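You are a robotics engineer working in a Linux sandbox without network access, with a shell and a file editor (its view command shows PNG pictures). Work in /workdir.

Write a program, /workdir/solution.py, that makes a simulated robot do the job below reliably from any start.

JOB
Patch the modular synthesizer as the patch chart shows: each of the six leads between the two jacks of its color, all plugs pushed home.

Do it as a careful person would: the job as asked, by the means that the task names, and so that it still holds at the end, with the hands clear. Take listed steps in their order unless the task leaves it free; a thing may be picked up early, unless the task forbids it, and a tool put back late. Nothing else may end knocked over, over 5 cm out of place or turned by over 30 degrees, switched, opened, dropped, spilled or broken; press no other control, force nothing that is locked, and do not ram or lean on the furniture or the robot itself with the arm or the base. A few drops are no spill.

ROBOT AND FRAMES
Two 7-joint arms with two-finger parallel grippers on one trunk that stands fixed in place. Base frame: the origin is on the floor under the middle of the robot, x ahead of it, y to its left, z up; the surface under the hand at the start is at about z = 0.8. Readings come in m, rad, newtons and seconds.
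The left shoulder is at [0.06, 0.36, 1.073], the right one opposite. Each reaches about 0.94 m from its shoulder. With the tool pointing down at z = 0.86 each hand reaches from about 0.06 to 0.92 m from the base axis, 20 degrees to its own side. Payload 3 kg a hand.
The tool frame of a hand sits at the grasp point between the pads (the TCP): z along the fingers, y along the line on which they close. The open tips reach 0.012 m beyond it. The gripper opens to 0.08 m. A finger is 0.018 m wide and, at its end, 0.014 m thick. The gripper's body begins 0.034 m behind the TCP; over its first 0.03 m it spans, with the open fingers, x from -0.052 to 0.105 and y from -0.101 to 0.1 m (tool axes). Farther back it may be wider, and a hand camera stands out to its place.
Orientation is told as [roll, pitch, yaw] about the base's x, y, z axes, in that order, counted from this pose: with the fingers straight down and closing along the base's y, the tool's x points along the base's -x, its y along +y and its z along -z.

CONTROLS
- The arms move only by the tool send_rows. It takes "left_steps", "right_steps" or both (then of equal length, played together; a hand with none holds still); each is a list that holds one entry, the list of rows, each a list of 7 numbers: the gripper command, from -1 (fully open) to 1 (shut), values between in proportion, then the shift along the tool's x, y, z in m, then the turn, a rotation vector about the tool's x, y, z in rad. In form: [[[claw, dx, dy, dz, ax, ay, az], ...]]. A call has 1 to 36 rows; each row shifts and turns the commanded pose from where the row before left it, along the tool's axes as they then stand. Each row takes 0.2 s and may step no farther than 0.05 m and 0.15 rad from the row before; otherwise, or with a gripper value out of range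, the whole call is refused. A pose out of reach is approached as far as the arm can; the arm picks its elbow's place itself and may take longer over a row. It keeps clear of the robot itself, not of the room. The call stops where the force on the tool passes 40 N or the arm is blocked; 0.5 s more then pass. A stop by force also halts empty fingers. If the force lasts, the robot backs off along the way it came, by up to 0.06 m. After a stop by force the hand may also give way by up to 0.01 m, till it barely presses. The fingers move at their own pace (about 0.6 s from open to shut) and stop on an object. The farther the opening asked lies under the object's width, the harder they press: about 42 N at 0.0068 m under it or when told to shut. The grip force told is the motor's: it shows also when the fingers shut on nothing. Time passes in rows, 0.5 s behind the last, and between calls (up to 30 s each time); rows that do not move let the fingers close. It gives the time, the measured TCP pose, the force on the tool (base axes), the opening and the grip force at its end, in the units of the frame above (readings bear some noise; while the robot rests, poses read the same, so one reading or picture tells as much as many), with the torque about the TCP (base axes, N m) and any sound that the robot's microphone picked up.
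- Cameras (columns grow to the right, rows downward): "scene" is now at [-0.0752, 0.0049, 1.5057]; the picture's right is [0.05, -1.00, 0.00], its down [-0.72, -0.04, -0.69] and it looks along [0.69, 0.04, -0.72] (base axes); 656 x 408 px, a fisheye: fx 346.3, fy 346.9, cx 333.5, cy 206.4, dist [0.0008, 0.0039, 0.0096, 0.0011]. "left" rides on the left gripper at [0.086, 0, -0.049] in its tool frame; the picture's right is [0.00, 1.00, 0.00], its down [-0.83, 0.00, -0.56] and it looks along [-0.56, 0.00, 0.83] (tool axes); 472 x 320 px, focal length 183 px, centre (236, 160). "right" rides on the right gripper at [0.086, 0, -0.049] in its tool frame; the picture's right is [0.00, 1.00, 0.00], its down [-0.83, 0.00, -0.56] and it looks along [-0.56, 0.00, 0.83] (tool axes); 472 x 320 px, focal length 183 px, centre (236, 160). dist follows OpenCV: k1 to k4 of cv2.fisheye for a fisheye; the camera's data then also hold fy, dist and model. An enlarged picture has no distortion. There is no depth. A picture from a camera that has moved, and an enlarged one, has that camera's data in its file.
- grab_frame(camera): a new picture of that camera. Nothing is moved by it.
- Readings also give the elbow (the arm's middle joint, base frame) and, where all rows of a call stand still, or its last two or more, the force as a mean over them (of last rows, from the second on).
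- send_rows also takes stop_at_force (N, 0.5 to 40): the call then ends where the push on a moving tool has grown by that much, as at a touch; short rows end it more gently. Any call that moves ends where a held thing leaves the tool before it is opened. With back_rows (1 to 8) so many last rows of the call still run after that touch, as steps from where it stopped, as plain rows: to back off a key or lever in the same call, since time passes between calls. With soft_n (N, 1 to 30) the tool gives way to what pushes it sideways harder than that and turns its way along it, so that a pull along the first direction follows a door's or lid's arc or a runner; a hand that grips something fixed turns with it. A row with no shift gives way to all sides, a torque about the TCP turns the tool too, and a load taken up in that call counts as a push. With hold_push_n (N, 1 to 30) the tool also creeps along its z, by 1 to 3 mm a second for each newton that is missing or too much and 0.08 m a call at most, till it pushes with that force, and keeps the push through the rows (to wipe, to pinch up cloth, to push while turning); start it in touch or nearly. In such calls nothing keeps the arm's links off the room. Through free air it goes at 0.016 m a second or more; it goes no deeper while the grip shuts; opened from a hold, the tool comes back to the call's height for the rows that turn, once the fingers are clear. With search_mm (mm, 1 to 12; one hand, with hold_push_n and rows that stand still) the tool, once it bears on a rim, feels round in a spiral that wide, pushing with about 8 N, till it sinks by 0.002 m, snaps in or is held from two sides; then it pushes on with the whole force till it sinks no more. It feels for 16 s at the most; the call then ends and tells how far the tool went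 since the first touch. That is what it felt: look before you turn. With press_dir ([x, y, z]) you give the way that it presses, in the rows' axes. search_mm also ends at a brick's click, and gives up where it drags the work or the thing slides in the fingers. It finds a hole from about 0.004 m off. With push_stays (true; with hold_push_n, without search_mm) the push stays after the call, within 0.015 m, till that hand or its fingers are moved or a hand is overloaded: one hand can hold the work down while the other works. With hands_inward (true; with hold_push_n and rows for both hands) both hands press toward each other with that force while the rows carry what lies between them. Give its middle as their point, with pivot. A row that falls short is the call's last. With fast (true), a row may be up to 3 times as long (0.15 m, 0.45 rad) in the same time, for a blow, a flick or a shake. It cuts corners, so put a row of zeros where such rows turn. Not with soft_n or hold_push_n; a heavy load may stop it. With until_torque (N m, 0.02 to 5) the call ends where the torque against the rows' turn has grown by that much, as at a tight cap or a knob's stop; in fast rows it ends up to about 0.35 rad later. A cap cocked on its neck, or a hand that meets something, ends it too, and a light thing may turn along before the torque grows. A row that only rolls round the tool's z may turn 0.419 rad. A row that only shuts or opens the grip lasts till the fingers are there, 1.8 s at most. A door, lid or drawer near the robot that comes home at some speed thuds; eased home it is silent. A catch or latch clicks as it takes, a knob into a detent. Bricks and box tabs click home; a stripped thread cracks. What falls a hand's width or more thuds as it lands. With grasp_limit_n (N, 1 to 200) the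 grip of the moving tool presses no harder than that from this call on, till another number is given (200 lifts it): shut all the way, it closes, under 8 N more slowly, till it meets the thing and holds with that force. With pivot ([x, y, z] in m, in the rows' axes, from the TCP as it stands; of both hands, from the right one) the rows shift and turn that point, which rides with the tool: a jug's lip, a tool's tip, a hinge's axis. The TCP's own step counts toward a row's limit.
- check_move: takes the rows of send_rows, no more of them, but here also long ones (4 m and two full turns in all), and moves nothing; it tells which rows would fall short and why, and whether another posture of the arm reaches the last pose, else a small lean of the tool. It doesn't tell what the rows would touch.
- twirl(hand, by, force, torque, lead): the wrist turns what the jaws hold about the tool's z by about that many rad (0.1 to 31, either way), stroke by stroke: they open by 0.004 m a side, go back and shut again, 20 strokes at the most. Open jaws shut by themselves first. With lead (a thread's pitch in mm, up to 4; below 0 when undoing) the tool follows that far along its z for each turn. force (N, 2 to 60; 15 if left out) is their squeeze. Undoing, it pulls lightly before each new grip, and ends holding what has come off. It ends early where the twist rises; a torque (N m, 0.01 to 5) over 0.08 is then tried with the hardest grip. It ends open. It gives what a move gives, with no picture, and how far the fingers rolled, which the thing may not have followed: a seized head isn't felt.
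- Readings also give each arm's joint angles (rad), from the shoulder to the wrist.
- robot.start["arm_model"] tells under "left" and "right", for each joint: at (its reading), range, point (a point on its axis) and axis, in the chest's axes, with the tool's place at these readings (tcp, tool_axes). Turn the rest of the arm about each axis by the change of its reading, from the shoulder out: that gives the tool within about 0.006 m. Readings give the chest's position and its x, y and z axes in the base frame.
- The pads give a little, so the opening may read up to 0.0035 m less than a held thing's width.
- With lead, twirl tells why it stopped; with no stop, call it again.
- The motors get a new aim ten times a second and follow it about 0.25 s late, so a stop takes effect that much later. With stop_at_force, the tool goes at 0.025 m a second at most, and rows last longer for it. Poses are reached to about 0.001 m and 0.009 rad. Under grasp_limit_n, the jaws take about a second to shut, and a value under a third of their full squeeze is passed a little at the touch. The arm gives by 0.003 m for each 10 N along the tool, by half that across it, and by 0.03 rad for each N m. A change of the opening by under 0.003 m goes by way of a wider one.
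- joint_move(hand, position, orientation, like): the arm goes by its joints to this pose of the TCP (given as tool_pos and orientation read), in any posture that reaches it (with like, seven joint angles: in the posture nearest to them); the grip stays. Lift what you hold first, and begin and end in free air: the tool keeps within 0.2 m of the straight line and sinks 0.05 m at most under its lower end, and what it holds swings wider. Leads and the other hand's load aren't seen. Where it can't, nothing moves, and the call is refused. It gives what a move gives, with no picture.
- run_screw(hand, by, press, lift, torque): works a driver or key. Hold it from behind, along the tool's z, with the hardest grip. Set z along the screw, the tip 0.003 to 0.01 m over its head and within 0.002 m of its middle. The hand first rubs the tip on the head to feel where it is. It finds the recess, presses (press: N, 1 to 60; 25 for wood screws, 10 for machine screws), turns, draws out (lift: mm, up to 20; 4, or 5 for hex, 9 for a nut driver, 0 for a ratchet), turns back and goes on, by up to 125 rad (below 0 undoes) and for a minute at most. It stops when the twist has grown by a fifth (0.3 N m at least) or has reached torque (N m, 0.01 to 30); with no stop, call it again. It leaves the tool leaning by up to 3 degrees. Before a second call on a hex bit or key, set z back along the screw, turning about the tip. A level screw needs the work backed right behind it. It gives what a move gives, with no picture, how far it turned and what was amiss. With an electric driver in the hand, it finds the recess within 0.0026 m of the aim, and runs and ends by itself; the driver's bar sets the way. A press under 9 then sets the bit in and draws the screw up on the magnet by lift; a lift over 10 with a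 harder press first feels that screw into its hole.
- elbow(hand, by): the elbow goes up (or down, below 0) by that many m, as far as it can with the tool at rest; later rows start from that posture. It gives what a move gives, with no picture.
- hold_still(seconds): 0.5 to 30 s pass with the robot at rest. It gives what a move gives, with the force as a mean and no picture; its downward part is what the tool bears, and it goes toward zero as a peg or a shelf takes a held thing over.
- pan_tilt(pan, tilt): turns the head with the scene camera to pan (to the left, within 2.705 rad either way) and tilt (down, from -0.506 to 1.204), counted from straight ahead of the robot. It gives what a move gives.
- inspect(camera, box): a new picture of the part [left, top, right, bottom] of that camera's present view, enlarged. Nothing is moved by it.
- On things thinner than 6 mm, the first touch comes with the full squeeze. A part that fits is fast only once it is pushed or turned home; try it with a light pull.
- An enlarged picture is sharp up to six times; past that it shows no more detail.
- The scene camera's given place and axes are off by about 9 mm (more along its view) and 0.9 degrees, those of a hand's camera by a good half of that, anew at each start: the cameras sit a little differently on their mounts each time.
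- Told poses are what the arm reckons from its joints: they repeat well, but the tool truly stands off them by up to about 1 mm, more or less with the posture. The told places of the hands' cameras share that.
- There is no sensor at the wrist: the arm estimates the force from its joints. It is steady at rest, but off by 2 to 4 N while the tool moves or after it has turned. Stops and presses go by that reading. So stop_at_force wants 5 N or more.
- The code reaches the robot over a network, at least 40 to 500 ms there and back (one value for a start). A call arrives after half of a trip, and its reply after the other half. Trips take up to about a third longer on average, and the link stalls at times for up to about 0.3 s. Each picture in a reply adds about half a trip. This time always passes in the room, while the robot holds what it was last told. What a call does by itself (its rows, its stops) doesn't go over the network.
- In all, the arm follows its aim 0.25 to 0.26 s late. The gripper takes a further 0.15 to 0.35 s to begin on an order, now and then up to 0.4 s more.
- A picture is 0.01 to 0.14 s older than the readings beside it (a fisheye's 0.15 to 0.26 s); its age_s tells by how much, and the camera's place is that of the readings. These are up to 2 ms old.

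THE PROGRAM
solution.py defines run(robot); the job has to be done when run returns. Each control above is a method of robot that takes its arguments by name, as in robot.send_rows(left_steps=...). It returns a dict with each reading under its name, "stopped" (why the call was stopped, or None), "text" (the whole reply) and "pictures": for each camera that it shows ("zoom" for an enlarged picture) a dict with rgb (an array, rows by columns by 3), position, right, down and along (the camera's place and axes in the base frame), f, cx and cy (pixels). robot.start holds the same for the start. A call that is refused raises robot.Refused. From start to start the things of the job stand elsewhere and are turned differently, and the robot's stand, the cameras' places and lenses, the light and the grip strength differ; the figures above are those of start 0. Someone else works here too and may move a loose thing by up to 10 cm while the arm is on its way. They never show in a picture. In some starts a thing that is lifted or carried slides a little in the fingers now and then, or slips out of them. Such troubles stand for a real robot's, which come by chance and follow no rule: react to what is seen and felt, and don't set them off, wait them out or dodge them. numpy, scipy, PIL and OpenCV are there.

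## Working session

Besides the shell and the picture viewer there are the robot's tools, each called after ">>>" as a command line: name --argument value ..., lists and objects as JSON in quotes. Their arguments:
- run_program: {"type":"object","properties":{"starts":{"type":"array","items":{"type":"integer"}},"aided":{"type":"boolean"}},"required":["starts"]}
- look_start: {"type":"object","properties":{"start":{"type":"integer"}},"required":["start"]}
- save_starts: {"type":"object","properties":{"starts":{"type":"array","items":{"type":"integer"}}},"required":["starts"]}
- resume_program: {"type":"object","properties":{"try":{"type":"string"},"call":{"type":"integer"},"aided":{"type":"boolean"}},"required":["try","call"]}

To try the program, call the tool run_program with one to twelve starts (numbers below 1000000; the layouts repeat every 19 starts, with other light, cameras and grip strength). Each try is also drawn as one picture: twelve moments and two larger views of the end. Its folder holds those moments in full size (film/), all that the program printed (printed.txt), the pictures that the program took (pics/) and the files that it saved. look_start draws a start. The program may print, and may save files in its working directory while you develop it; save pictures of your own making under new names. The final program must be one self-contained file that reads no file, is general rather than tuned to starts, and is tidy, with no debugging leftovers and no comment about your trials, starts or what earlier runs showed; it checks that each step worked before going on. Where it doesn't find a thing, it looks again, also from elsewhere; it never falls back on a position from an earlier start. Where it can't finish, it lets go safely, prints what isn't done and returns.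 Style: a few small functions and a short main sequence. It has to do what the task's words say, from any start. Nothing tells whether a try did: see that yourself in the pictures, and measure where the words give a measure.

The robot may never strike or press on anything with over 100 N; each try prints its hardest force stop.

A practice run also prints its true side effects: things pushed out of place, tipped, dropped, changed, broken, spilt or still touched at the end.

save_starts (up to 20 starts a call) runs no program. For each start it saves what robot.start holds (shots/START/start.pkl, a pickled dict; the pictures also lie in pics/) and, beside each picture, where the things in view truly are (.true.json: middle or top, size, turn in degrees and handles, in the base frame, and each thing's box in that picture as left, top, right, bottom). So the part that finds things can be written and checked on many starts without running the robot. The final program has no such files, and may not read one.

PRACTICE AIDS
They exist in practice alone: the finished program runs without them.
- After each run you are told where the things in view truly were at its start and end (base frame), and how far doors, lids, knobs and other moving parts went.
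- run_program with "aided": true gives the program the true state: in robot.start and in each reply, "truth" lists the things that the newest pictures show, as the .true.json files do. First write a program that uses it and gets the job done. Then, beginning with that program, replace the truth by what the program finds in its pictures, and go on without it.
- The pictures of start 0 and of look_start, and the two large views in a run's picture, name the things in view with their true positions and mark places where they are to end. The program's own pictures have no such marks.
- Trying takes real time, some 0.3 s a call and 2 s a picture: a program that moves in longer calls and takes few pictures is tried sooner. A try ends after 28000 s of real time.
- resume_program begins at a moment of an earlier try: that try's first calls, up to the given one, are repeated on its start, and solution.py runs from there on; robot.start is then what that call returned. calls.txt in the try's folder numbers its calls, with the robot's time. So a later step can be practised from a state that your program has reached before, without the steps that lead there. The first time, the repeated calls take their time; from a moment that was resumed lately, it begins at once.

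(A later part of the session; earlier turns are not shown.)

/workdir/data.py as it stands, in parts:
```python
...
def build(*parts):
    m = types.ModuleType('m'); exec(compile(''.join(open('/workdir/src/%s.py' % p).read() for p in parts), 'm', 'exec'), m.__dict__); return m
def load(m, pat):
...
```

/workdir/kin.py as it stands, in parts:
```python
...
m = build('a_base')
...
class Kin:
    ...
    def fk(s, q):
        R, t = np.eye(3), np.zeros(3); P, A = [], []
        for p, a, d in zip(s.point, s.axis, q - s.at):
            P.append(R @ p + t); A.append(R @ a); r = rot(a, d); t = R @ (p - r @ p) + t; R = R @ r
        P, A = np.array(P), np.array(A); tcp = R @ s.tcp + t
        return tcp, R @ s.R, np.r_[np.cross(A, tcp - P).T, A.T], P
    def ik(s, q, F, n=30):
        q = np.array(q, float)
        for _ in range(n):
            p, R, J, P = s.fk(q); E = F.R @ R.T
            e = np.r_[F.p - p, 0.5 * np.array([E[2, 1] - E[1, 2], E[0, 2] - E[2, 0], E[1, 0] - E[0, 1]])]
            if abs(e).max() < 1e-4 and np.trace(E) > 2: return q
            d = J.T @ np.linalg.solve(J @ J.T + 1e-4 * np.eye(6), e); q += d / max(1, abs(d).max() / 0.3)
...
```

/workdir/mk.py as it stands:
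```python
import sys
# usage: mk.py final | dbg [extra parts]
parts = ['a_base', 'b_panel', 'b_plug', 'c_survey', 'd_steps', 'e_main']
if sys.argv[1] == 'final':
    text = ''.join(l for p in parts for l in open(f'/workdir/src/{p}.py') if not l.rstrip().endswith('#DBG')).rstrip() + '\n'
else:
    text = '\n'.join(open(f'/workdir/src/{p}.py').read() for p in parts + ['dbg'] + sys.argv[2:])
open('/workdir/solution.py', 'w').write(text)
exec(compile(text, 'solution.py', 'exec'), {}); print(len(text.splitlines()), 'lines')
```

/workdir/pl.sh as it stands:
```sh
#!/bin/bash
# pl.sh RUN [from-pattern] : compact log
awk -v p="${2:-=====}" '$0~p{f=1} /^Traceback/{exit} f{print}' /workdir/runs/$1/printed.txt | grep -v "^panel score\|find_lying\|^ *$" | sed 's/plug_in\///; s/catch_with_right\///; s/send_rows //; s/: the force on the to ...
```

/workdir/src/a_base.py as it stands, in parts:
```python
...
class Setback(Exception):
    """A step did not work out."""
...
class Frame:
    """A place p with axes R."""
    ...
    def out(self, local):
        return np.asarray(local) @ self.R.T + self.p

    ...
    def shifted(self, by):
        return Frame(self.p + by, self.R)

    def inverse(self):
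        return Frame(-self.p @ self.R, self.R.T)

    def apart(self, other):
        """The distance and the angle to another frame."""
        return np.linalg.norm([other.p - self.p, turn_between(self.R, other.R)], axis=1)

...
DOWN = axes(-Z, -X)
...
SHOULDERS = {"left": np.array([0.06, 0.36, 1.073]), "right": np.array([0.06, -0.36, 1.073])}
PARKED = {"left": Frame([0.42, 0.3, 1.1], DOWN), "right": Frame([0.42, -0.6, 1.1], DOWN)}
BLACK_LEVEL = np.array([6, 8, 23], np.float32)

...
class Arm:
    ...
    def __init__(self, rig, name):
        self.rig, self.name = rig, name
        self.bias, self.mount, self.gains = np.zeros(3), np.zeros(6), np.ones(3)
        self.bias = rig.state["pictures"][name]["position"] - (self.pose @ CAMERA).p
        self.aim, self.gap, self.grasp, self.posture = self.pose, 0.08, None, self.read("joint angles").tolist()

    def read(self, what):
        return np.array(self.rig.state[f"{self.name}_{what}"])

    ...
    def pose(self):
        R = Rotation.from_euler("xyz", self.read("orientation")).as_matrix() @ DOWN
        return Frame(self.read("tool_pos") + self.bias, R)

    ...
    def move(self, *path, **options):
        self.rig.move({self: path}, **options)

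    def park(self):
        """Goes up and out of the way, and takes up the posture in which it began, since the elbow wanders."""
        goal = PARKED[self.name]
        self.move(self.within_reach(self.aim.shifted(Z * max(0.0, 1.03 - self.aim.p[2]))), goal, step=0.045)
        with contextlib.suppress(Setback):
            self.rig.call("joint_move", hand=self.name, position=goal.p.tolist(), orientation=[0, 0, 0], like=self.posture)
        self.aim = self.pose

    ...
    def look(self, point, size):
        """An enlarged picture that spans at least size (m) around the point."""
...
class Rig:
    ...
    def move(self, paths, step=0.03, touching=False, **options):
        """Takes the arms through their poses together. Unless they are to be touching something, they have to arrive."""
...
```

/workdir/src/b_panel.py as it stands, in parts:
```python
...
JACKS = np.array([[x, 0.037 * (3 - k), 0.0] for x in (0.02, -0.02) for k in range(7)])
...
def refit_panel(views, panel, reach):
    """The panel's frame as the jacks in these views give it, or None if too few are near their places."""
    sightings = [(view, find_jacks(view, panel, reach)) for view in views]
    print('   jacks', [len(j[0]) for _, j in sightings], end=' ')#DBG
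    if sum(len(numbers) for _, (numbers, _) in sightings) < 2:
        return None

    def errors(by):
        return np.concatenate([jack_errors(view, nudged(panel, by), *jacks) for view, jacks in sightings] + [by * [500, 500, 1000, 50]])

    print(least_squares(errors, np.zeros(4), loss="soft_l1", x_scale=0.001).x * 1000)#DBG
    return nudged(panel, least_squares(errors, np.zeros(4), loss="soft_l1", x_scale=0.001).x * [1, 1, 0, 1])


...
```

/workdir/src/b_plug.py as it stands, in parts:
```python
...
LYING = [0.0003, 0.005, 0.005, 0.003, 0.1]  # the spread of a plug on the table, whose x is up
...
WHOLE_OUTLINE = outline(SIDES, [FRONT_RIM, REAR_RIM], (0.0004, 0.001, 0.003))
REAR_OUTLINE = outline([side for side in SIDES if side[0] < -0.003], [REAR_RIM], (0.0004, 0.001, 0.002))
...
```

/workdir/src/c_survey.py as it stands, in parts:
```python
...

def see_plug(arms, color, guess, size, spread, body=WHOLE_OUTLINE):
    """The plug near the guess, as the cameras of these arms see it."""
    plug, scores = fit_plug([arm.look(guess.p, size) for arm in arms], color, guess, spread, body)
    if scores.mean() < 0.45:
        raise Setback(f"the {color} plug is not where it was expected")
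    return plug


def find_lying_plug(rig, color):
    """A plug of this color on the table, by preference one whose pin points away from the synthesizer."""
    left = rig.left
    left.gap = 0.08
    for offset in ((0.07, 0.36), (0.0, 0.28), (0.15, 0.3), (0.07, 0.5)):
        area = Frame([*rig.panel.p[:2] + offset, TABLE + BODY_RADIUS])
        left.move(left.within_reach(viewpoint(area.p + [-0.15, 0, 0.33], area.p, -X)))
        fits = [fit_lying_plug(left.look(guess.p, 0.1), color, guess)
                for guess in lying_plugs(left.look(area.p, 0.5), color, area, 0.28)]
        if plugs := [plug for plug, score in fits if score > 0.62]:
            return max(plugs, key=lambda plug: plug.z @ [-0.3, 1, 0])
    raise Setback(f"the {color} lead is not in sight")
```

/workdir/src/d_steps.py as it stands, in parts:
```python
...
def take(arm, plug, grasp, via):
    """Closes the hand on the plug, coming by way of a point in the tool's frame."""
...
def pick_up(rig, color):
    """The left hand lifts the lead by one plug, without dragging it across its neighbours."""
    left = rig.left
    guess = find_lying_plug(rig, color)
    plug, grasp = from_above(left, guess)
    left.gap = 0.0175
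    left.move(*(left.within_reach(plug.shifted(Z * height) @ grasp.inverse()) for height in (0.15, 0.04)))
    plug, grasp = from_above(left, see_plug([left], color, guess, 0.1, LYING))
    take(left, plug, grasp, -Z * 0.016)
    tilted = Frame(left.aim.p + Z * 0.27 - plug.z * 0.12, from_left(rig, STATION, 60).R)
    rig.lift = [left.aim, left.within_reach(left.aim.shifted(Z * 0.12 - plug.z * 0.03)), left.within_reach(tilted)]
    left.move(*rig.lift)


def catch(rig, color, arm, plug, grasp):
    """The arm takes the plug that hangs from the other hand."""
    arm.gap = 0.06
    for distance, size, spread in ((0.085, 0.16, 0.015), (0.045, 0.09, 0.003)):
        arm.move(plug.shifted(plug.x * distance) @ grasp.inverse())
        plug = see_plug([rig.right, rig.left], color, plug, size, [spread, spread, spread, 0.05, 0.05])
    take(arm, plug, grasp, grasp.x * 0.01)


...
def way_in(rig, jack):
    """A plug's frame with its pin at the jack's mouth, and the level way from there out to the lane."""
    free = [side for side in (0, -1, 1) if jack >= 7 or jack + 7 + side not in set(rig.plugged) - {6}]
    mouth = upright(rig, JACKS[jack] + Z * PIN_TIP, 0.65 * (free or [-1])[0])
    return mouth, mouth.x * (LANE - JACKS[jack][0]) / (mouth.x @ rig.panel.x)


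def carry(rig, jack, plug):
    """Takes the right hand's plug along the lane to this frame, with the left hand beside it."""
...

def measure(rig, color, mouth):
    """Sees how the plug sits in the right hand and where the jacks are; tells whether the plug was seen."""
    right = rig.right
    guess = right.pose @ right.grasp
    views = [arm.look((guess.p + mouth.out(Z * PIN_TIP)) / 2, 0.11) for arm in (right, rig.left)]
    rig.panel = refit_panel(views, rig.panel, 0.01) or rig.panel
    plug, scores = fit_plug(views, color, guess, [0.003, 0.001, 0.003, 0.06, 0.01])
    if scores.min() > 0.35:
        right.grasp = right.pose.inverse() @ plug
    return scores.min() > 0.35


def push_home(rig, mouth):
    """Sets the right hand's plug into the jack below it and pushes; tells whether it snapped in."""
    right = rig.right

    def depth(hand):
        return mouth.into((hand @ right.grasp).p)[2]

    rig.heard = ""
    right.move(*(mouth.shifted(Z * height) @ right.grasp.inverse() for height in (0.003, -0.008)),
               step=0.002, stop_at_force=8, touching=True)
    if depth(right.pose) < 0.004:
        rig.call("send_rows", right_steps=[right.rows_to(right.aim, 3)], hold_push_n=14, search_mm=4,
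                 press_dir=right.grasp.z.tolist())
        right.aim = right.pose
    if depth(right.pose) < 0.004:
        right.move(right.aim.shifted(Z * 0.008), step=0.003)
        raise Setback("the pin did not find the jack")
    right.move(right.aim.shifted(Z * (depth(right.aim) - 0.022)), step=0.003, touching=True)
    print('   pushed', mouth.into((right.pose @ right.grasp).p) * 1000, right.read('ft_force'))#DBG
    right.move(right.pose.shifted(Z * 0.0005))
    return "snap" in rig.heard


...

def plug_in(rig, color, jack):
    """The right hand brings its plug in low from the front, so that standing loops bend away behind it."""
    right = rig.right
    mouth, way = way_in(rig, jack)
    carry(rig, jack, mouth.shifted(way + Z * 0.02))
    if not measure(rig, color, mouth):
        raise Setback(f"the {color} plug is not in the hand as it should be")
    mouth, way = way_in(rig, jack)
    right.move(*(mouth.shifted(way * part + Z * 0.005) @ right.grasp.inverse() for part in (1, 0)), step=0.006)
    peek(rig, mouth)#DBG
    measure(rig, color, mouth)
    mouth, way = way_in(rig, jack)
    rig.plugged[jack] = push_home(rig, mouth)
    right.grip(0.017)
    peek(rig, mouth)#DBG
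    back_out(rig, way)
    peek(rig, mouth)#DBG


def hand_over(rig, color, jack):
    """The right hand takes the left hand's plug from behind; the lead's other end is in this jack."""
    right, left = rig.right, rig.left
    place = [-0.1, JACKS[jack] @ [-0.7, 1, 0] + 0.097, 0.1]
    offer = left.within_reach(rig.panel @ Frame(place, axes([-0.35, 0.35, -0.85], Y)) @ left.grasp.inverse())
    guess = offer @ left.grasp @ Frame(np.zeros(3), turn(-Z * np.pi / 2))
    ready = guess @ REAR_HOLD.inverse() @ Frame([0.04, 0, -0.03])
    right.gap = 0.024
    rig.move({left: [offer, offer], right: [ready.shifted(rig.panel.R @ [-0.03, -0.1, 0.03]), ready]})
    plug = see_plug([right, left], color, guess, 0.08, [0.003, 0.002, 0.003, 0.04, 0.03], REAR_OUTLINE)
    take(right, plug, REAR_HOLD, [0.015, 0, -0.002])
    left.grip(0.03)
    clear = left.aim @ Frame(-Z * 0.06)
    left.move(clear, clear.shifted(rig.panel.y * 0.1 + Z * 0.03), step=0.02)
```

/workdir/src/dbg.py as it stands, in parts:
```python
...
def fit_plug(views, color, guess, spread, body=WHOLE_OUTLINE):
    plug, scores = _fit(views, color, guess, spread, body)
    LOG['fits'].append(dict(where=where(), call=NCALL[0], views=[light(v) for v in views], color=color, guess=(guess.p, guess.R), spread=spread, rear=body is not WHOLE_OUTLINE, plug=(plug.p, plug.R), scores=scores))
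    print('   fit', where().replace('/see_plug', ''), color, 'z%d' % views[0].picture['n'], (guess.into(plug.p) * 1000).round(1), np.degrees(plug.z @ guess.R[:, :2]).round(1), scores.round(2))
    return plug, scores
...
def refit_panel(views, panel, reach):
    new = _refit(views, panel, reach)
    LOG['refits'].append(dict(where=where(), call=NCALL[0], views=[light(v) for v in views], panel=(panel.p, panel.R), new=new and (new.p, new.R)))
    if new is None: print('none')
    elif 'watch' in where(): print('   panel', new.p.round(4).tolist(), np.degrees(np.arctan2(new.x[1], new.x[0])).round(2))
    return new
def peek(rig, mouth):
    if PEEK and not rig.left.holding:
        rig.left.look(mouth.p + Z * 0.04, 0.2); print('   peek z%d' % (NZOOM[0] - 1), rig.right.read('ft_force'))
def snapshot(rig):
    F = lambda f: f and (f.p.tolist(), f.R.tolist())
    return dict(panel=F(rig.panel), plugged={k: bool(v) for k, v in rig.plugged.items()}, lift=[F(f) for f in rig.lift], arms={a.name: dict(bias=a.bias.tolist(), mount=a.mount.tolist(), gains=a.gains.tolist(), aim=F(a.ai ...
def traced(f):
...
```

View /workdir/my/a.png

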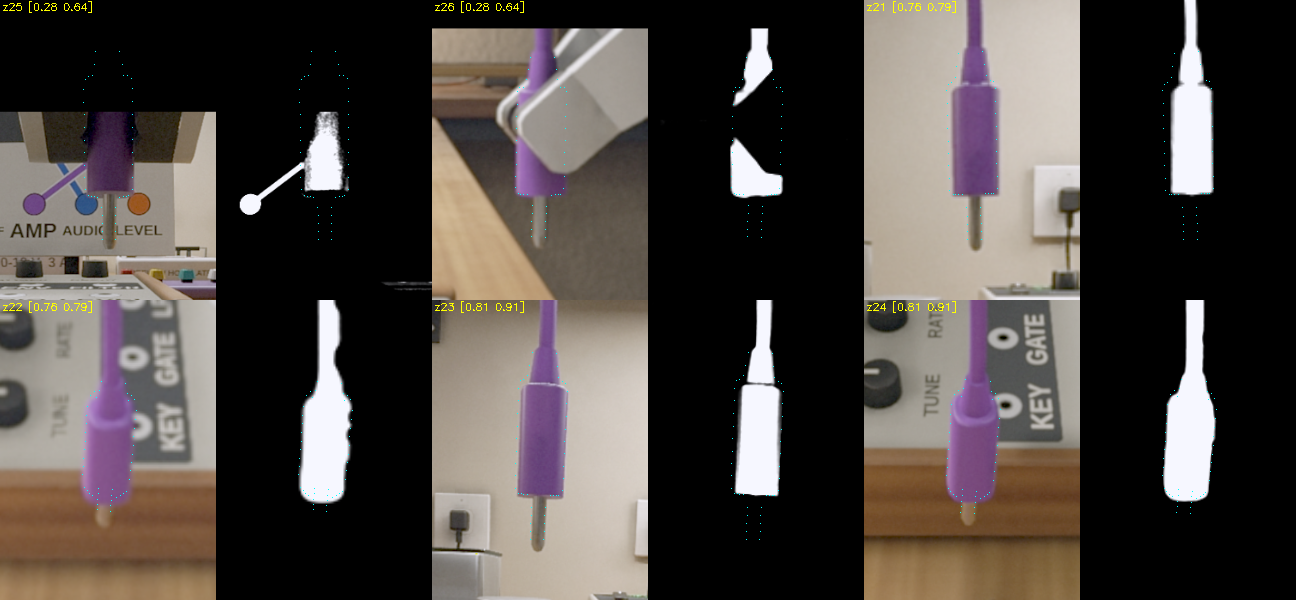

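```bash
cd /workdir && cat > ed.py <<'E'
def sub(name, old, new):
    p = '/workdir/src/%s.py' % name; s = open(p).read(); assert s.count(old) == 1, (name, s.count(old), old[:60]); open(p, 'w').write(s.replace(old, new))
def between(name, a, b, new):
    p = '/workdir/src/%s.py' % name; s = open(p).read(); assert s.count(a) == 1, (name, s.count(a), a); i = s.index(a); j = s.index(b, i + 1) if b else len(s); open(p, 'w').write(s[:i] + new + s[j:])
E
python - <<'E'
from ed import *
sub('a_base', 'PARKED = {"left": Frame([0.42, 0.3, 1.1], DOWN), "right": Frame([0.42, -0.6, 1.1], DOWN)}\n',
 'PARKED = {"left": Frame([0.45, 0.3, 1.1], DOWN), "right": Frame([0.45, -0.6, 1.1], DOWN)}\n'
 '# The right elbow has to stand outward, or the wrist can\'t bend far enough to come at a plug from the front.\n'
 'POSTURES = {"left": [0.1, -0.5, 0.0, 2.5, 0.0, 1.2, 0.1], "right": [-2.1, 1.15, 1.8, 2.3, -1.1, 1.4, 0.1]}\n')
sub('a_base', 'self.aim, self.gap, self.grasp, self.posture = self.pose, 0.08, None, self.read("joint angles").tolist()', 'self.aim, self.gap, self.grasp = self.pose, 0.08, None')
sub('a_base', 'like=self.posture', 'like=POSTURES[self.name]')
sub('a_base', 'and takes up the posture in which it began, since', 'and takes up its usual posture again, since')
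sub('dbg', ', posture=np.array(a.posture).tolist()', '')
between('c_survey', 'def see_plug', 'def find_lying_plug', '''def see_plug(arms, color, guess, spread, least, body=WHOLE_OUTLINE):
    """The plug near the guess, as the cameras of these arms see it; least is the score that it must have."""
    views = [arm.look(guess.p, 0.07 + 6 * spread[2]) for arm in arms]
    plug, scores = fit_plug(views, color, guess, spread, body)
    if scores.clip(0).prod() < least ** len(arms):
        raise Setback(f"the {color} plug is not where it was expected")
    return plug


''')
sub('d_steps', 'see_plug([left], color, guess, 0.1, LYING)', 'see_plug([left], color, guess, LYING, 0.55)')
sub('d_steps', 'see_plug([right, left], color, guess, 0.08, [0.003, 0.002, 0.003, 0.04, 0.03], REAR_OUTLINE)', 'see_plug([right, left], color, guess, [0.003, 0.002, 0.003, 0.04, 0.03], 0.35, REAR_OUTLINE)')
between('d_steps', '    for distance, size, spread in', '    take(arm, plug, grasp, grasp.x', '''    for distance, spread in [(0.085, 0.015)] + 3 * [(0.045, 0.004)]:
        arm.move(plug.shifted(plug.x * distance) @ grasp.inverse())
        guess, plug = plug, see_plug([rig.right, rig.left], color, plug, [spread, spread, spread, 0.05, 0.05], 0.45)
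        if distance < 0.05 and plug.apart(guess)[0] < 0.003:
            break
''')
between('d_steps', 'def measure', 'def push_home', '')
between('d_steps', 'def plug_in', '    rig.plugged[jack] =', '''def plug_in(rig, color, jack):
    """The right hand brings its plug in low from the front, so that standing loops bend away behind it."""
    right, left = rig.right, rig.left
    mouth, way = way_in(rig, jack)
    carry(rig, jack, mouth.shifted(way + Z * 0.02))
    plug = see_plug([right, left], color, right.pose @ right.grasp, [0.003, 0.001, 0.003, 0.06, 0.01], 0.33)
    right.grasp = right.pose.inverse() @ plug
    right.move(*(mouth.shifted(way * part + Z * 0.005) @ right.grasp.inverse() for part in (1, 0)), step=0.006)
    peek(rig, mouth)#DBG
    views = [arm.look(rig.panel.out(Y * (JACKS[jack][1] + aside)), 0.11) for arm, aside in ((right, 0), (left, 0.05))]
    rig.panel = refit_panel(views, rig.panel, 0.01) or rig.panel
    mouth, way = way_in(rig, jack)
''')
sub('b_panel', "in sightings) < 2:", "in sightings) < 3:")
sub('b_panel', "[500, 500, 1000, 50]", "[500, 500, 1000, 100]")
E
python mk.py dbg; python my/fake.py 0.69 -0.39 | tail -3 | cut -c1-200; python - <<'E'
from kin import *
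K = Kin('right'); q = K.ik([-2.1, 1.15, 1.8, 2.3, -1.1, 1.4, 0.1], m.PARKED['right']); print(q, K.fk(q)[3][3])
E
```

```text
852 lines
   #435 park joint_move ['']
END t 612.4 calls 435 zooms 133
                                                                                                                                                                                                        
[-2.17  1.07  2.01  2.23 -0.92  1.58  0.17] [-0.03 -0.62  1.25]
```

>>> run_program --starts '[57,70,63,21]'

```text
start 57: the program ran to its end; ended at 781 s after 518 calls; force stops 0; side effects: none; picture: runs/017_start57/film.png
truly, at the start (base frame, m): green patch lead middle [0.599, 0.134, 0.803]; green plug middle [0.587, 0.273, 0.806], turned -177.0 degrees; green plug middle [0.6, -0.006, 0.806], turned -177.0 degrees; orange patch lead middle [0.628, 0.136, 0.803]; orange plug middle [0.616, 0.275, 0.806], turned -177.0 degrees; orange plug middle [0.63, -0.003, 0.806], turned -177.0 degrees; red patch lead middle [0.664, 0.124, 0.803]; red plug middle [0.65, 0.263, 0.806], turned -176.0 degrees; red plug middle [0.667, -0.015, 0.806], turned -176.0 degrees; purple patch lead middle [0.712, 0.122, 0.803]; purple plug middle [0.705, 0.262, 0.806], turned -179.0 degrees; purple plug middle [0.709, -0.017, 0.806], turned -179.0 degrees; yellow patch lead middle [0.752, 0.129, 0.803]; yellow plug middle [0.754, 0.269, 0.806], turned 177.0 degrees; yellow plug middle [0.74, -0.01, 0.806], turned 177.0 degrees; blue patch lead middle [0.816, 0.161, 0.803]
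truly, at the end (base frame, m): green patch lead middle [0.666, -0.21, 0.912]; green plug middle [0.662, -0.168, 0.851], turned -177.0 degrees; green plug middle [0.623, -0.207, 0.851], turned -170.0 degrees; orange patch lead middle [0.668, -0.322, 0.913]; orange plug middle [0.666, -0.279, 0.851], turned -177.0 degrees; orange plug middle [0.628, -0.318, 0.851], turned -178.0 degrees; red patch lead middle [0.64, -0.141, 0.927]; red plug middle [0.659, -0.095, 0.851], turned 146.0 degrees; red plug middle [0.622, -0.17, 0.85], turned -174.0 degrees; purple patch lead middle [0.673, -0.278, 0.913]; purple plug middle [0.624, -0.244, 0.851], turned -166.0 degrees; purple plug middle [0.668, -0.316, 0.851], turned -176.0 degrees; yellow patch lead middle [0.663, -0.122, 0.916]; yellow plug middle [0.618, -0.096, 0.851], turned -177.0 degrees; yellow plug middle [0.66, -0.132, 0.851], turned -174.0 degrees; blue patch lead middle [0.651, -0.284, 0.922]
0.5] [0.65]
panel score 0.45707428
   jacks [2] none
   fit check_plugs red z168 [0.1 1.5 1.6] [0.2 1.2] [0.69]
   fit check_plugs green z168 [0.1 1.4 0.6] [0.2 1. ] [0.77]
   fit check_plugs orange z168 [-0.   1.2  1.1] [-0.1  1. ] [0.42]
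   fit check_plugs purple z168 [0.  0.5 1.3] [0.1 1. ] [0.44]
   fit check_plugs red z168 [ 0.   0.8 -0.8] [0.  0.8] [0.74]
   fit check_plugs purple z168 [ 0.   0.5 -0.8] [ 0.2 -0.3] [0.74]
   fit check_plugs blue z168 [ 0.   0.2 -0.6] [0.1 0.8] [0.75]
panel score 0.44951084
panel score 0.43735725
Traceback (most recent call last):
  File "solution.py", line 782, in run
    check_plugs(rig, leads)
    ~~~~~~~~~~~^^^^^^^^^^^^
  File "solution.py", line 844, in wrapped
    r = f(rig, *a)
  File "solution.py", line 546, in check_plugs
    view = watch_panel(rig, aside)
  File "solution.py", line 538, in watch_panel
    raise Setback("the synthesizer is not in sight")
<run_path>.Setback: the synthesizer is not in sight

END t 781.2 calls 518 zooms 171

start 70: the program ran to its end; ended at 920 s after 524 calls; force stops 0; side effects: none; picture: runs/017_start70/film.png
truly, at the start (base frame, m): green patch lead middle [0.537, 0.001, 0.803]; green plug middle [0.535, 0.14, 0.806], turned 179.0 degrees; green plug middle [0.529, -0.139, 0.806], turned 179.0 degrees; orange patch lead middle [0.575, 0.02, 0.803]; orange plug middle [0.575, 0.16, 0.806], turned 178.0 degrees; orange plug middle [0.565, -0.119, 0.806], turned 178.0 degrees; red patch lead middle [0.62, 0.05, 0.803]; red plug middle [0.622, 0.189, 0.806], turned 177.0 degrees; red plug middle [0.608, -0.089, 0.806], turned 177.0 degrees; purple patch lead middle [0.665, 0.044, 0.803]; purple plug middle [0.658, 0.184, 0.806], turned -180.0 degrees; purple plug middle [0.661, -0.095, 0.806], turned -180.0 degrees; yellow patch lead middle [0.698, 0.036, 0.803]; yellow plug middle [0.696, 0.175, 0.806], turned 179.0 degrees; yellow plug middle [0.69, -0.103, 0.806], turned 179.0 degrees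; blue patch lead middle [0.739, 0.047, 0.803]
truly, at the end (base frame, m): green patch lead middle [0.588, -0.335, 0.907]; green plug middle [0.581, -0.292, 0.851], turned -176.0 degrees; green plug middle [0.543, -0.332, 0.851], turned -171.0 degrees; orange patch lead middle [0.59, -0.446, 0.912]; orange plug middle [0.587, -0.403, 0.851], turned -176.0 degrees; orange plug middle [0.549, -0.443, 0.851], turned -171.0 degrees; red patch lead middle [0.559, -0.266, 0.927]; red plug middle [0.577, -0.219, 0.851], turned 146.0 degrees; red plug middle [0.541, -0.295, 0.851], turned -172.0 degrees; purple patch lead middle [0.591, -0.405, 0.916]; purple plug middle [0.545, -0.369, 0.852], turned -176.0 degrees; purple plug middle [0.589, -0.44, 0.851], turned -172.0 degrees; yellow patch lead middle [0.582, -0.244, 0.915]; yellow plug middle [0.536, -0.221, 0.851], turned -170.0 degrees; yellow plug middle [0.579, -0.256, 0.851], turned -174.0 degrees; blue patch lead middle [0.571, -0.405, 0.924]
ose now lies on the row's lin"]
   #504 plug_in/push_home send_rows ['heard: snap']
   pushed [ 0.907  1.265 13.133] [-1.3 -2.8 22.9]
   peek z164 [ 1.4 -1.9  1.9]
   peek z165 [ 1.6 -2.4 -0.6]
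   r [ 0.491 -0.16   0.888] F [1.6, -2.4, -0.6] gap 0.0169 q [-0.9, 0.4, 1.3, 2.5, -0.9, 0.7, 1.8] el [0.21, -0.42, 1.36]
   l [ 0.53  -0.028  0.939] F [-1.0, 2.1, -0.7] gap 0.0296 q [-0.1, 0.4, 0.8, 2.2, 1.1, 0.4, -2.0] el [0.23, 0.32, 1.35]
   peek z166 [ 2.2 -2.1  0.4]
-- check_plugs #518 t 912.2
panel score 0.39037594
panel score 0.4162707
Traceback (most recent call last):
  File "solution.py", line 782, in run
    check_plugs(rig, leads)
    ~~~~~~~~~~~^^^^^^^^^^^^
  File "solution.py", line 844, in wrapped
    r = f(rig, *a)
  File "solution.py", line 546, in check_plugs
    view = watch_panel(rig, aside)
  File "solution.py", line 538, in watch_panel
    raise Setback("the synthesizer is not in sight")
<run_path>.Setback: the synthesizer is not in sight

END t 919.9 calls 524 zooms 169

start 63: the program ran to its end; ended at 872 s after 537 calls; force stops 0; side effects: none; picture: runs/017_start63/film.png
truly, at the start (base frame, m): green patch lead middle [0.635, -0.05, 0.803]; green plug middle [0.634, 0.09, 0.806], turned 178.0 degrees; green plug middle [0.625, -0.189, 0.806], turned 178.0 degrees; orange patch lead middle [0.691, -0.043, 0.803]; orange plug middle [0.691, 0.096, 0.806], turned 178.0 degrees; orange plug middle [0.68, -0.183, 0.806], turned 178.0 degrees; red patch lead middle [0.731, -0.037, 0.803]; red plug middle [0.721, 0.102, 0.806], turned -178.0 degrees; red plug middle [0.73, -0.177, 0.806], turned -178.0 degrees; purple patch lead middle [0.765, 0.005, 0.803]; purple plug middle [0.762, 0.144, 0.806], turned 179.0 degrees; purple plug middle [0.759, -0.135, 0.806], turned 179.0 degrees; yellow patch lead middle [0.8, -0.027, 0.803]; yellow plug middle [0.798, 0.112, 0.806], turned 179.0 degrees; yellow plug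 middle [0.792, -0.167, 0.806], turned 179.0 degrees; blue patch lead middle [0.86, 0.003, 0.803]
truly, at the end (base frame, m): green patch lead middle [0.712, -0.396, 0.913]; green plug middle [0.71, -0.353, 0.851], turned 179.0 degrees; green plug middle [0.671, -0.392, 0.851], turned -169.0 degrees; orange patch lead middle [0.717, -0.508, 0.91]; orange plug middle [0.714, -0.464, 0.851], turned -177.0 degrees; orange plug middle [0.675, -0.503, 0.851], turned -180.0 degrees; red patch lead middle [0.688, -0.327, 0.927]; red plug middle [0.707, -0.28, 0.851], turned 149.0 degrees; red plug middle [0.67, -0.355, 0.851], turned -179.0 degrees; purple patch lead middle [0.721, -0.463, 0.912]; purple plug middle [0.672, -0.429, 0.851], turned -166.0 degrees; purple plug middle [0.715, -0.501, 0.851], turned -177.0 degrees; yellow patch lead middle [0.715, -0.299, 0.914]; yellow plug middle [0.667, -0.281, 0.851], turned -168.0 degrees; yellow plug middle [0.708, -0.317, 0.851], turned -178.0 degrees; blue patch lead middle [0.701, -0.472, 0.919]
e z169 [-0.1  0.4 -0.9] [-0.1 -0. ] [0.82]
panel score 0.42835477
panel score 0.46338212
   jacks [2] none
   fit check_plugs green z171 [ 0.  -0.5  1.3] [0.1 0.5] [0.64]
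   fit check_plugs purple z171 [-0.  -1.6  0.7] [-0.  -1.2] [0.24]
   fit check_plugs red z171 [-0.3 -1.4 -2.3] [0.1 1.6] [0.42]
panel score 0.43913984
panel score 0.4502656
   jacks [2] none
   fit check_plugs purple z173 [-0.1  0.4  0.7] [-0.4 -0.8] [0.51]
   fit check_plugs red z173 [-0.1 -0.8 -4. ] [ 0.3 -2.9] [0.46]
panel score 0.43302184
panel score 0.41011932
Traceback (most recent call last):
  File "solution.py", line 782, in run
    check_plugs(rig, leads)
    ~~~~~~~~~~~^^^^^^^^^^^^
  File "solution.py", line 844, in wrapped
    r = f(rig, *a)
  File "solution.py", line 546, in check_plugs
    view = watch_panel(rig, aside)
  File "solution.py", line 538, in watch_panel
    raise Setback("the synthesizer is not in sight")
<run_path>.Setback: the synthesizer is not in sight

END t 872.0 calls 537 zooms 176

start 21: the program ran to its end; ended at 831 s after 534 calls; force stops 0; side effects: none; picture: runs/017_start21/film.png
truly, at the start (base frame, m): green patch lead middle [0.555, 0.186, 0.803]; green plug middle [0.547, 0.325, 0.806], turned -179.0 degrees; green plug middle [0.553, 0.046, 0.806], turned -179.0 degrees; orange patch lead middle [0.593, 0.179, 0.803]; orange plug middle [0.588, 0.318, 0.806], turned 180.0 degrees; orange plug middle [0.588, 0.039, 0.806], turned 180.0 degrees; red patch lead middle [0.629, 0.185, 0.803]; red plug middle [0.624, 0.324, 0.806], turned 180.0 degrees; red plug middle [0.624, 0.045, 0.806], turned 180.0 degrees; purple patch lead middle [0.665, 0.179, 0.803]; purple plug middle [0.66, 0.318, 0.806], turned 180.0 degrees; purple plug middle [0.66, 0.039, 0.806], turned 180.0 degrees; yellow patch lead middle [0.696, 0.16, 0.803]; yellow plug middle [0.694, 0.299, 0.806], turned 179.0 degrees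; yellow plug middle [0.688, 0.02, 0.806], turned 179.0 degrees; blue patch lead middle [0.752, 0.22, 0.803]
truly, at the end (base frame, m): green patch lead middle [0.601, -0.175, 0.912]; green plug middle [0.603, -0.133, 0.851], turned 172.0 degrees; green plug middle [0.56, -0.166, 0.851], turned -176.0 degrees; orange patch lead middle [0.591, -0.284, 0.914]; orange plug middle [0.594, -0.243, 0.851], turned 175.0 degrees; orange plug middle [0.551, -0.277, 0.851], turned -177.0 degrees; red patch lead middle [0.584, -0.104, 0.926]; red plug middle [0.609, -0.059, 0.851], turned 136.0 degrees; red plug middle [0.563, -0.129, 0.851], turned -178.0 degrees; purple patch lead middle [0.598, -0.246, 0.916]; purple plug middle [0.557, -0.203, 0.851], turned -173.0 degrees; purple plug middle [0.591, -0.28, 0.851], turned 179.0 degrees; yellow patch lead middle [0.614, -0.08, 0.914]; yellow plug middle [0.569, -0.056, 0.851], turned -178.0 degrees; yellow plug middle [0.606, -0.096, 0.851], turned -178.0 degrees; blue patch lead middle [0.579, -0.244, 0.923]
170 [-0.2 -2.7  2.6] [0.1 0.6] [0.25]
   fit check_plugs green z170 [-0.1 -1.4  1.2] [0.  0.6] [0.52]
   fit check_plugs purple z170 [-0.1 -1.9 -1.8] [-0.3 -0.8] [0.41]
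   fit check_plugs yellow z170 [-0.1 -0.7 -1.4] [-0.  -0.5] [0.67]
   fit check_plugs red z170 [-0.1 -0.1 -4.4] [0.5 1.1] [0.33]
   fit check_plugs green z170 [-0.2 -1.  -2.3] [0.  0.5] [0.52]
   fit check_plugs purple z170 [-0.1 -0.9 -3. ] [-0.3  1.3] [0.46]
   fit check_plugs blue z170 [-0.2 -1.  -3.2] [-0.4  2.1] [0.49]
panel score 0.43955553
panel score 0.43447873
Traceback (most recent call last):
  File "solution.py", line 782, in run
    check_plugs(rig, leads)
    ~~~~~~~~~~~^^^^^^^^^^^^
  File "solution.py", line 844, in wrapped
    r = f(rig, *a)
  File "solution.py", line 546, in check_plugs
    view = watch_panel(rig, aside)
  File "solution.py", line 538, in watch_panel
    raise Setback("the synthesizer is not in sight")
<run_path>.Setback: the synthesizer is not in sight

END t 830.8 calls 534 zooms 173
```

View /workdir/runs/017_start70/film.png

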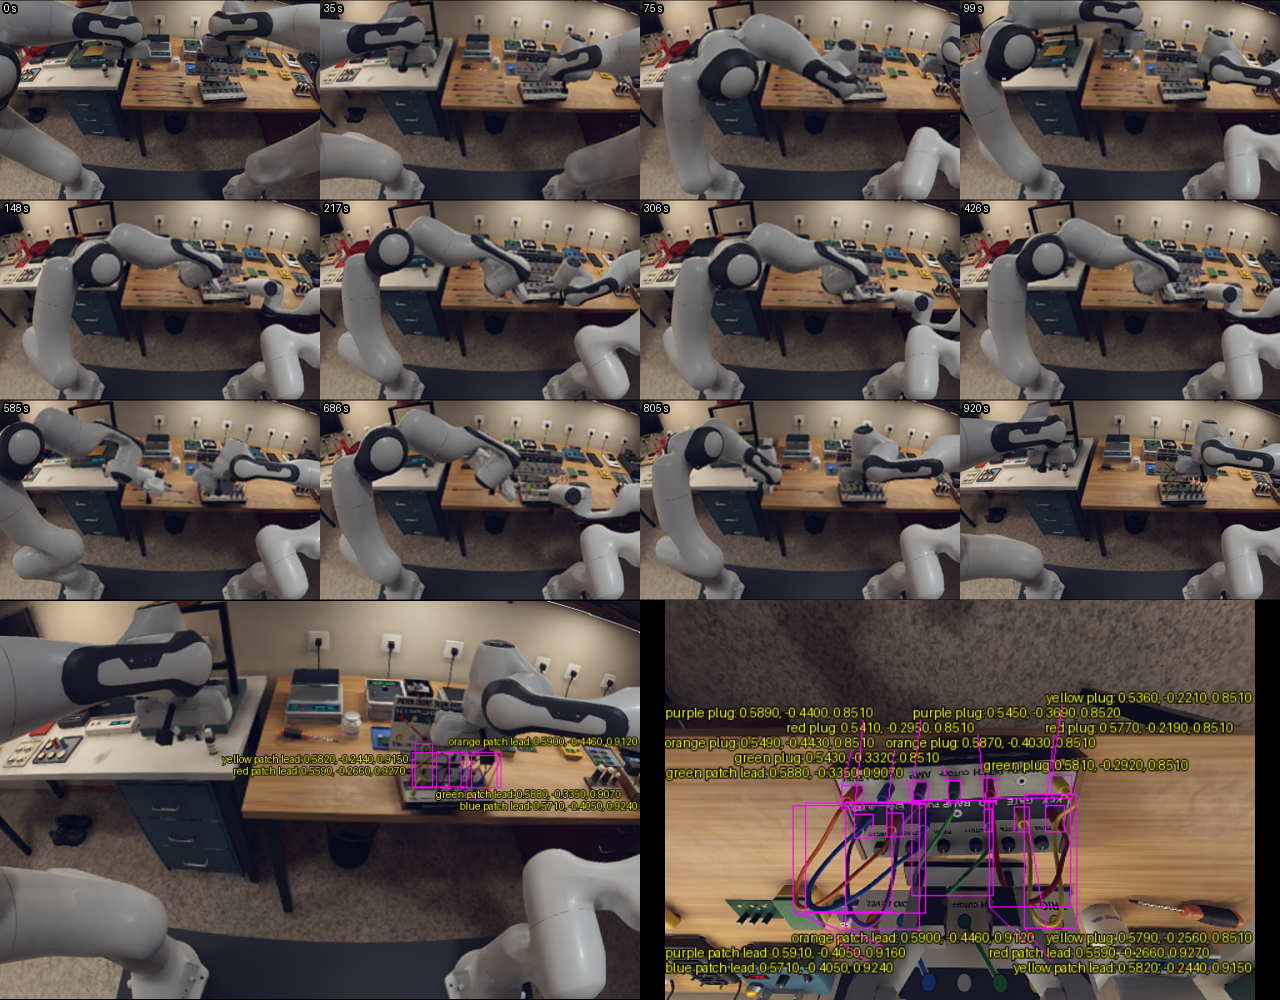

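```bash
cd /workdir; for s in 57 70 63 21; do echo "## $s"; f=runs/017_start$s/printed.txt; grep -c "snap" $f; grep -c "first touch" $f; grep "SETBACK\|SHORT\|REFUSED\|pop\|out of reach\|thud" $f | cut -c1-220; grep "^panel score" $f | cut -c13-16 | tr '\n' ' '; echo; grep "^   panel" $f | cut -c9- | tr '\n' ' '; echo; done; grep -h "pushed" runs/017_start{70,21}/printed.txt; grep -h "first touch" runs/017*/printed.txt | cut -c1-130
```

```text
## 57
12
3
0.66 0.68 0.64 0.58 0.57 0.54 0.48 0.44 0.48 0.45 0.44 0.43 
 [0.6475, -0.2069, 0.8397] 1.33  [0.6472, -0.2071, 0.8397] 1.34  [0.6472, -0.2068, 0.8397] 1.3  [0.6466, -0.2069, 0.8397] 1.17  [0.6461, -0.2068, 0.8397] 1.03 
## 70
12
5
SETBACK the hand missed the plug
0.68 0.71 0.66 0.60 0.55 0.51 0.44 0.45 0.43 0.46 0.45 0.39 0.41 
 [0.5797, -0.3375, 0.8383] 6.78  [0.5799, -0.3375, 0.8383] 6.86  [0.5801, -0.3374, 0.8383] 6.9  [0.5659, -0.3323, 0.8383] 2.78  [0.5662, -0.3325, 0.8383] 2.58  [0.5657, -0.3322, 0.8383] 2.15  [0.5658, -0.3319, 0.8383] 2.84  [0.566, -0.3331, 0.8383] 2.7 
## 63
12
3
SETBACK the hand missed the plug
0.73 0.72 0.66 0.61 0.57 0.59 0.55 0.49 0.49 0.46 0.42 0.46 0.43 0.45 0.43 0.41 
 [0.6909, -0.3918, 0.8402] 1.88  [0.6914, -0.3919, 0.8402] 1.88  [0.6912, -0.3915, 0.8402] 1.92  [0.6909, -0.3914, 0.8402] 1.9  [0.6909, -0.3916, 0.8402] 1.82  [0.6906, -0.3915, 0.8402] 1.83  [0.6909, -0.3915, 0.8402] 1.81  [0.6912, -0.3915, 0.8402] 1.78 
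## 21
12
2
SETBACK the hand missed the plug
SETBACK the hand missed the plug
0.72 0.72 0.66 0.62 0.57 0.54 0.48 0.43 0.45 0.42 0.45 0.43 0.43 
 [0.5821, -0.1698, 0.8394] -5.2  [0.582, -0.1698, 0.8394] -5.2  [0.582, -0.1698, 0.8394] -5.23  [0.5823, -0.1698, 0.8394] -5.2  [0.5823, -0.1699, 0.8394] -5.13  [0.5823, -0.1697, 0.8394] -5.13 
   pushed [ 0.632  1.253 12.851] [ 3.3 -3.9 24.8]
   pushed [-0.821 -0.404 16.868] [-0.5 -4.  19.3]
   pushed [ 0.617  1.105 11.897] [ 4.5 -2.4 29.9]
   pushed [ 0.772 -0.399 14.021] [ 2.5 -5.2 22.9]
   pushed [ 0.462  1.184 11.209] [ 3.7  2.3 29.4]
   pushed [ 0.269  0.563 12.543] [-0.6  2.  20.8]
   pushed [-0.445  0.869 12.814] [ 1.6 -2.4 29.6]
   pushed [-0.443  0.25  13.513] [ 1.9 -1.  25.9]
   pushed [ 0.584  0.912 13.248] [ 1.4 -1.9 30.4]
   pushed [-0.437  0.468 13.996] [-4.6 -2.9 20.3]
   pushed [ 1.878 -0.357 13.12 ] [ 2.4 -1.3 30.1]
   pushed [ 0.907  1.265 13.133] [-1.3 -2.8 22.9]
   pushed [-0.125  0.952 13.7  ] [ 4.  -3.1 22.2]
   pushed [-0.607  0.591 15.481] [ 0.3 -2.1 22.4]
   pushed [-0.358  0.436 13.85 ] [ 2.7 -4.9 22.3]
   pushed [-0.578  0.791 14.124] [ 0.7 -5.1 16.8]
   pushed [ 0.461  1.571 13.758] [ 1.6 -3.6 24.4]
   pushed [ 0.996  0.581 13.973] [-0.4 -2.9 16.4]
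   pushed [ 0.212  1.245 14.211] [ 1.   1.7 18.1]
   pushed [ 0.64   0.168 14.454] [-1.9  0.8 15.4]
   pushed [ 0.269  1.308 13.964] [-0.1 -3.8 22.8]
   pushed [-0.638  0.021 13.778] [ 0.9 -2.4 21.2]
   pushed [ 0.58   0.083 13.751] [-1.7 -2.3 25.4]
   pushed [ 0.015  0.109 14.006] [-3.4 -1.8 19.7]
   #258 plug_in/push_home send_rows ['the right tool went since the first touch: [-0.0009, 0.0015, -0.0136]', 'heard: snap', 'stop
   #406 plug_in/push_home send_rows ['the right tool went since the first touch: [-0.0004, 0.0015, -0.0128]', 'heard: snap', 'stop
   #243 plug_in/push_home send_rows ['the right tool went since the first touch: [-0.0006, 0.0016, -0.0133]', 'heard: snap', 'stop
   #318 plug_in/push_home send_rows ['the right tool went since the first touch: [0.0003, -0.0011, -0.005]', 'heard: snap', 'stopp
   #415 plug_in/push_home send_rows ['the right tool went since the first touch: [-0.0018, -0.0016, -0.0089]', 'stopped in row 3 (
   #89 plug_in/push_home send_rows ['the right tool went since the first touch: [-0.0001, -0.0008, -0.0124]', 'heard: snap', 'stop
   #252 plug_in/push_home send_rows ['the right tool went since the first touch: [0.0008, -0.0019, -0.0136]', 'heard: snap', 'stop
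   #404 plug_in/push_home send_rows ['the right tool went since the first touch: [-0.0003, -0.0001, -0.006]', 'heard: snap', 'stop
   #89 plug_in/push_home send_rows ['the right tool went since the first touch: [-0.0004, 0.0038, -0.0138]', 'heard: snap', 'stopp
   #320 plug_in/push_home send_rows ['the right tool went since the first touch: [0.0002, 0.0005, -0.012]', 'heard: snap', 'stoppe
   #395 plug_in/push_home send_rows ['the right tool went since the first touch: [0.0004, -0.0011, -0.0128]', 'heard: snap', 'stop
   #418 plug_in/push_home send_rows ['the right tool went since the first touch: [-0.0005, 0.0002, -0.0126]', 'heard: snap', 'stop
   #481 plug_in/push_home send_rows ['the right tool went since the first touch: [-0.0007, -0.0016, -0.0134]', 'heard: snap', 'sto
```

```bash
cd /workdir && for s in 70 63 21; do grep -B4 -A3 "SETBACK" runs/017_start$s/printed.txt | grep -v find_lying | cut -c1-200; echo; done; ./pl.sh 017_start70 "plug_in blue" | head -24
```

```text
   l [ 0.548 -0.257  0.942] F [-2.1, 1.4, -1.3] gap 0.0107 q [0.5, 0.7, 0.4, 1.6, 0.7, 0.3, -1.3] el [0.27, 0.19, 1.26]
-- hand_over purple 6 #93 t 167.2
   fit hand_over purple z28 [ 2.6 -2.4  0.2] [-5.1  1. ] [0.91 0.42]
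   #98 hand_over/take send_rows ['stopped in row 13 (right hand): the force on the tool changed by as much as was asked (hand on the other arm); the commanded pose ']
SETBACK the hand missed the plug
-- hand_over purple 6 #101 t 182.5
   fit hand_over purple z30 [ 2.  -2.2  2.3] [-1.8 -0.1] [0.89 0.42]
   r [ 0.485 -0.383  0.948] F [1.2, 0.7, -2.4] gap 0.0107 q [-1.8, 0.8, 1.6, 2.4, -0.6, 1.1, 0.3] el [0.09, -0.6, 1.3]

   fit pick_up orange z44 [ 0.1 -0.3 -0.3] [-0.  -0.4] [0.94]
   #140 pick_up/take send_rows ["stopped in row 11 (left hand): the force on the tool changed by as much as was asked; the commanded pose now lies on the row's lin"]
SETBACK the hand missed the plug
-- pick_up orange #143 t 230.1

   l [ 0.57  -0.085  0.94 ] F [-2.4, -0.2, -2.9] gap 0.0109 q [0.2, 0.5, 0.5, 1.9, 0.9, 0.6, -1.8] el [0.27, 0.29, 1.32]
-- hand_over purple 6 #92 t 142.3
   fit hand_over purple z28 [-3.2 -0.3  1.1] [-3.9  0.8] [0.93 0.42]
   #97 hand_over/take send_rows ["stopped in row 15 (right hand): the force on the tool changed by as much as was asked; the commanded pose now lies on the row's li"]
SETBACK the hand missed the plug
-- hand_over purple 6 #100 t 155.6
   fit hand_over purple z30 [-2.2 -0.3  1.7] [-1.5 -0.5] [0.92 0.44]
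SETBACK the hand missed the plug
-- hand_over purple 6 #109 t 174.7
   fit hand_over purple z32 [-0.5  0.3  1.5] [ 2.9 -0.4] [0.9  0.46]
   r [ 0.485 -0.194  0.95 ] F [-0.4, 0.6, -0.7] gap 0.011 q [-1.3, 1.2, 1.6, 2.4, -0.9, 1.1, 1.1] el [0.21, -0.62, 1.21]

-- plug_in blue 12 #236 t 414.3
   fit plug_in blue z76 [-0.7 -0.2 -0.7] [ 0.5 -0.7] [0.62 0.47]
   jacks [0, 5] [-1.38  -0.819  0.684  1.124]
   #245 push_home ["stopped in row 8 (right hand)
   #246 push_home ['heard: snap']
   pushed [ 0.462  1.184 11.209] [ 3.7  2.3 29.4]
   r [ 0.52  -0.421  0.885] F [0.5, -0.8, -1.0] gap 0.017 q [-1.8, 1.0, 1.3, 2.6, -2.6, 0.4, 1.5] el [0.06, -0.65, 1.23]
   l [ 0.507 -0.225  0.94 ] F [-1.2, -0.8, -0.7] gap 0.0107 q [0.4, 0.6, 0.6, 1.8, 0.8, 0.1, -1.4] el [0.26, 0.22, 1.29]
-- hand_over blue 12 #249 t 436.9
   fit hand_over blue z80 [ 0.3 -3.2 -2.1] [-1.5  0.3] [0.88 0.42]
   r [ 0.481 -0.324  0.953] F [-1.2, 0.5, 0.0] gap 0.0108 q [-1.7, 0.8, 1.7, 2.5, -0.5, 1.0, 0.4] el [0.11, -0.59, 1.3]
   l [ 0.462 -0.148  0.985] F [-2.1, 1.8, -0.6] gap 0.0296 q [-0.4, 1.2, 1.5, 2.1, 1.2, -0.1, -2.0] el [0.36, 0.41, 1.19]
-- plug_in blue 4 #257 t 452.9
   fit plug_in blue z82 [-0.  -0.4 -0.5] [-0.   0.5] [0.62 0.54]
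   peek z84 [ 0.8  1.5 -0.1]
   jacks [3, 9] [-0.178  0.503  1.063  1.32 ]
   #268 push_home ['heard: snap']
   pushed [ 0.269  0.563 12.543] [-0.6  2.  20.8]
   peek z87 [1.8 0.  2.2]
   peek z88 [-0.1 -0.3 -0.4]
   r [ 0.51  -0.319  0.889] F [-0.1, -0.3, -0.4] gap 0.0168 q [-1.3, 0.1, 1.3, 2.6, -0.7, 0.4, 1.2] el [0.15, -0.39, 1.38]
   l [ 0.541 -0.184  0.94 ] F [-2.2, 0.6, -1.1] gap 0.0296 q [0.2, 0.7, 0.7, 1.9, 0.7, 0.2, -1.4] el [0.29, 0.26, 1.29]
   peek z89 [ 0.7  0.8 -1.2]
===== yellow
```

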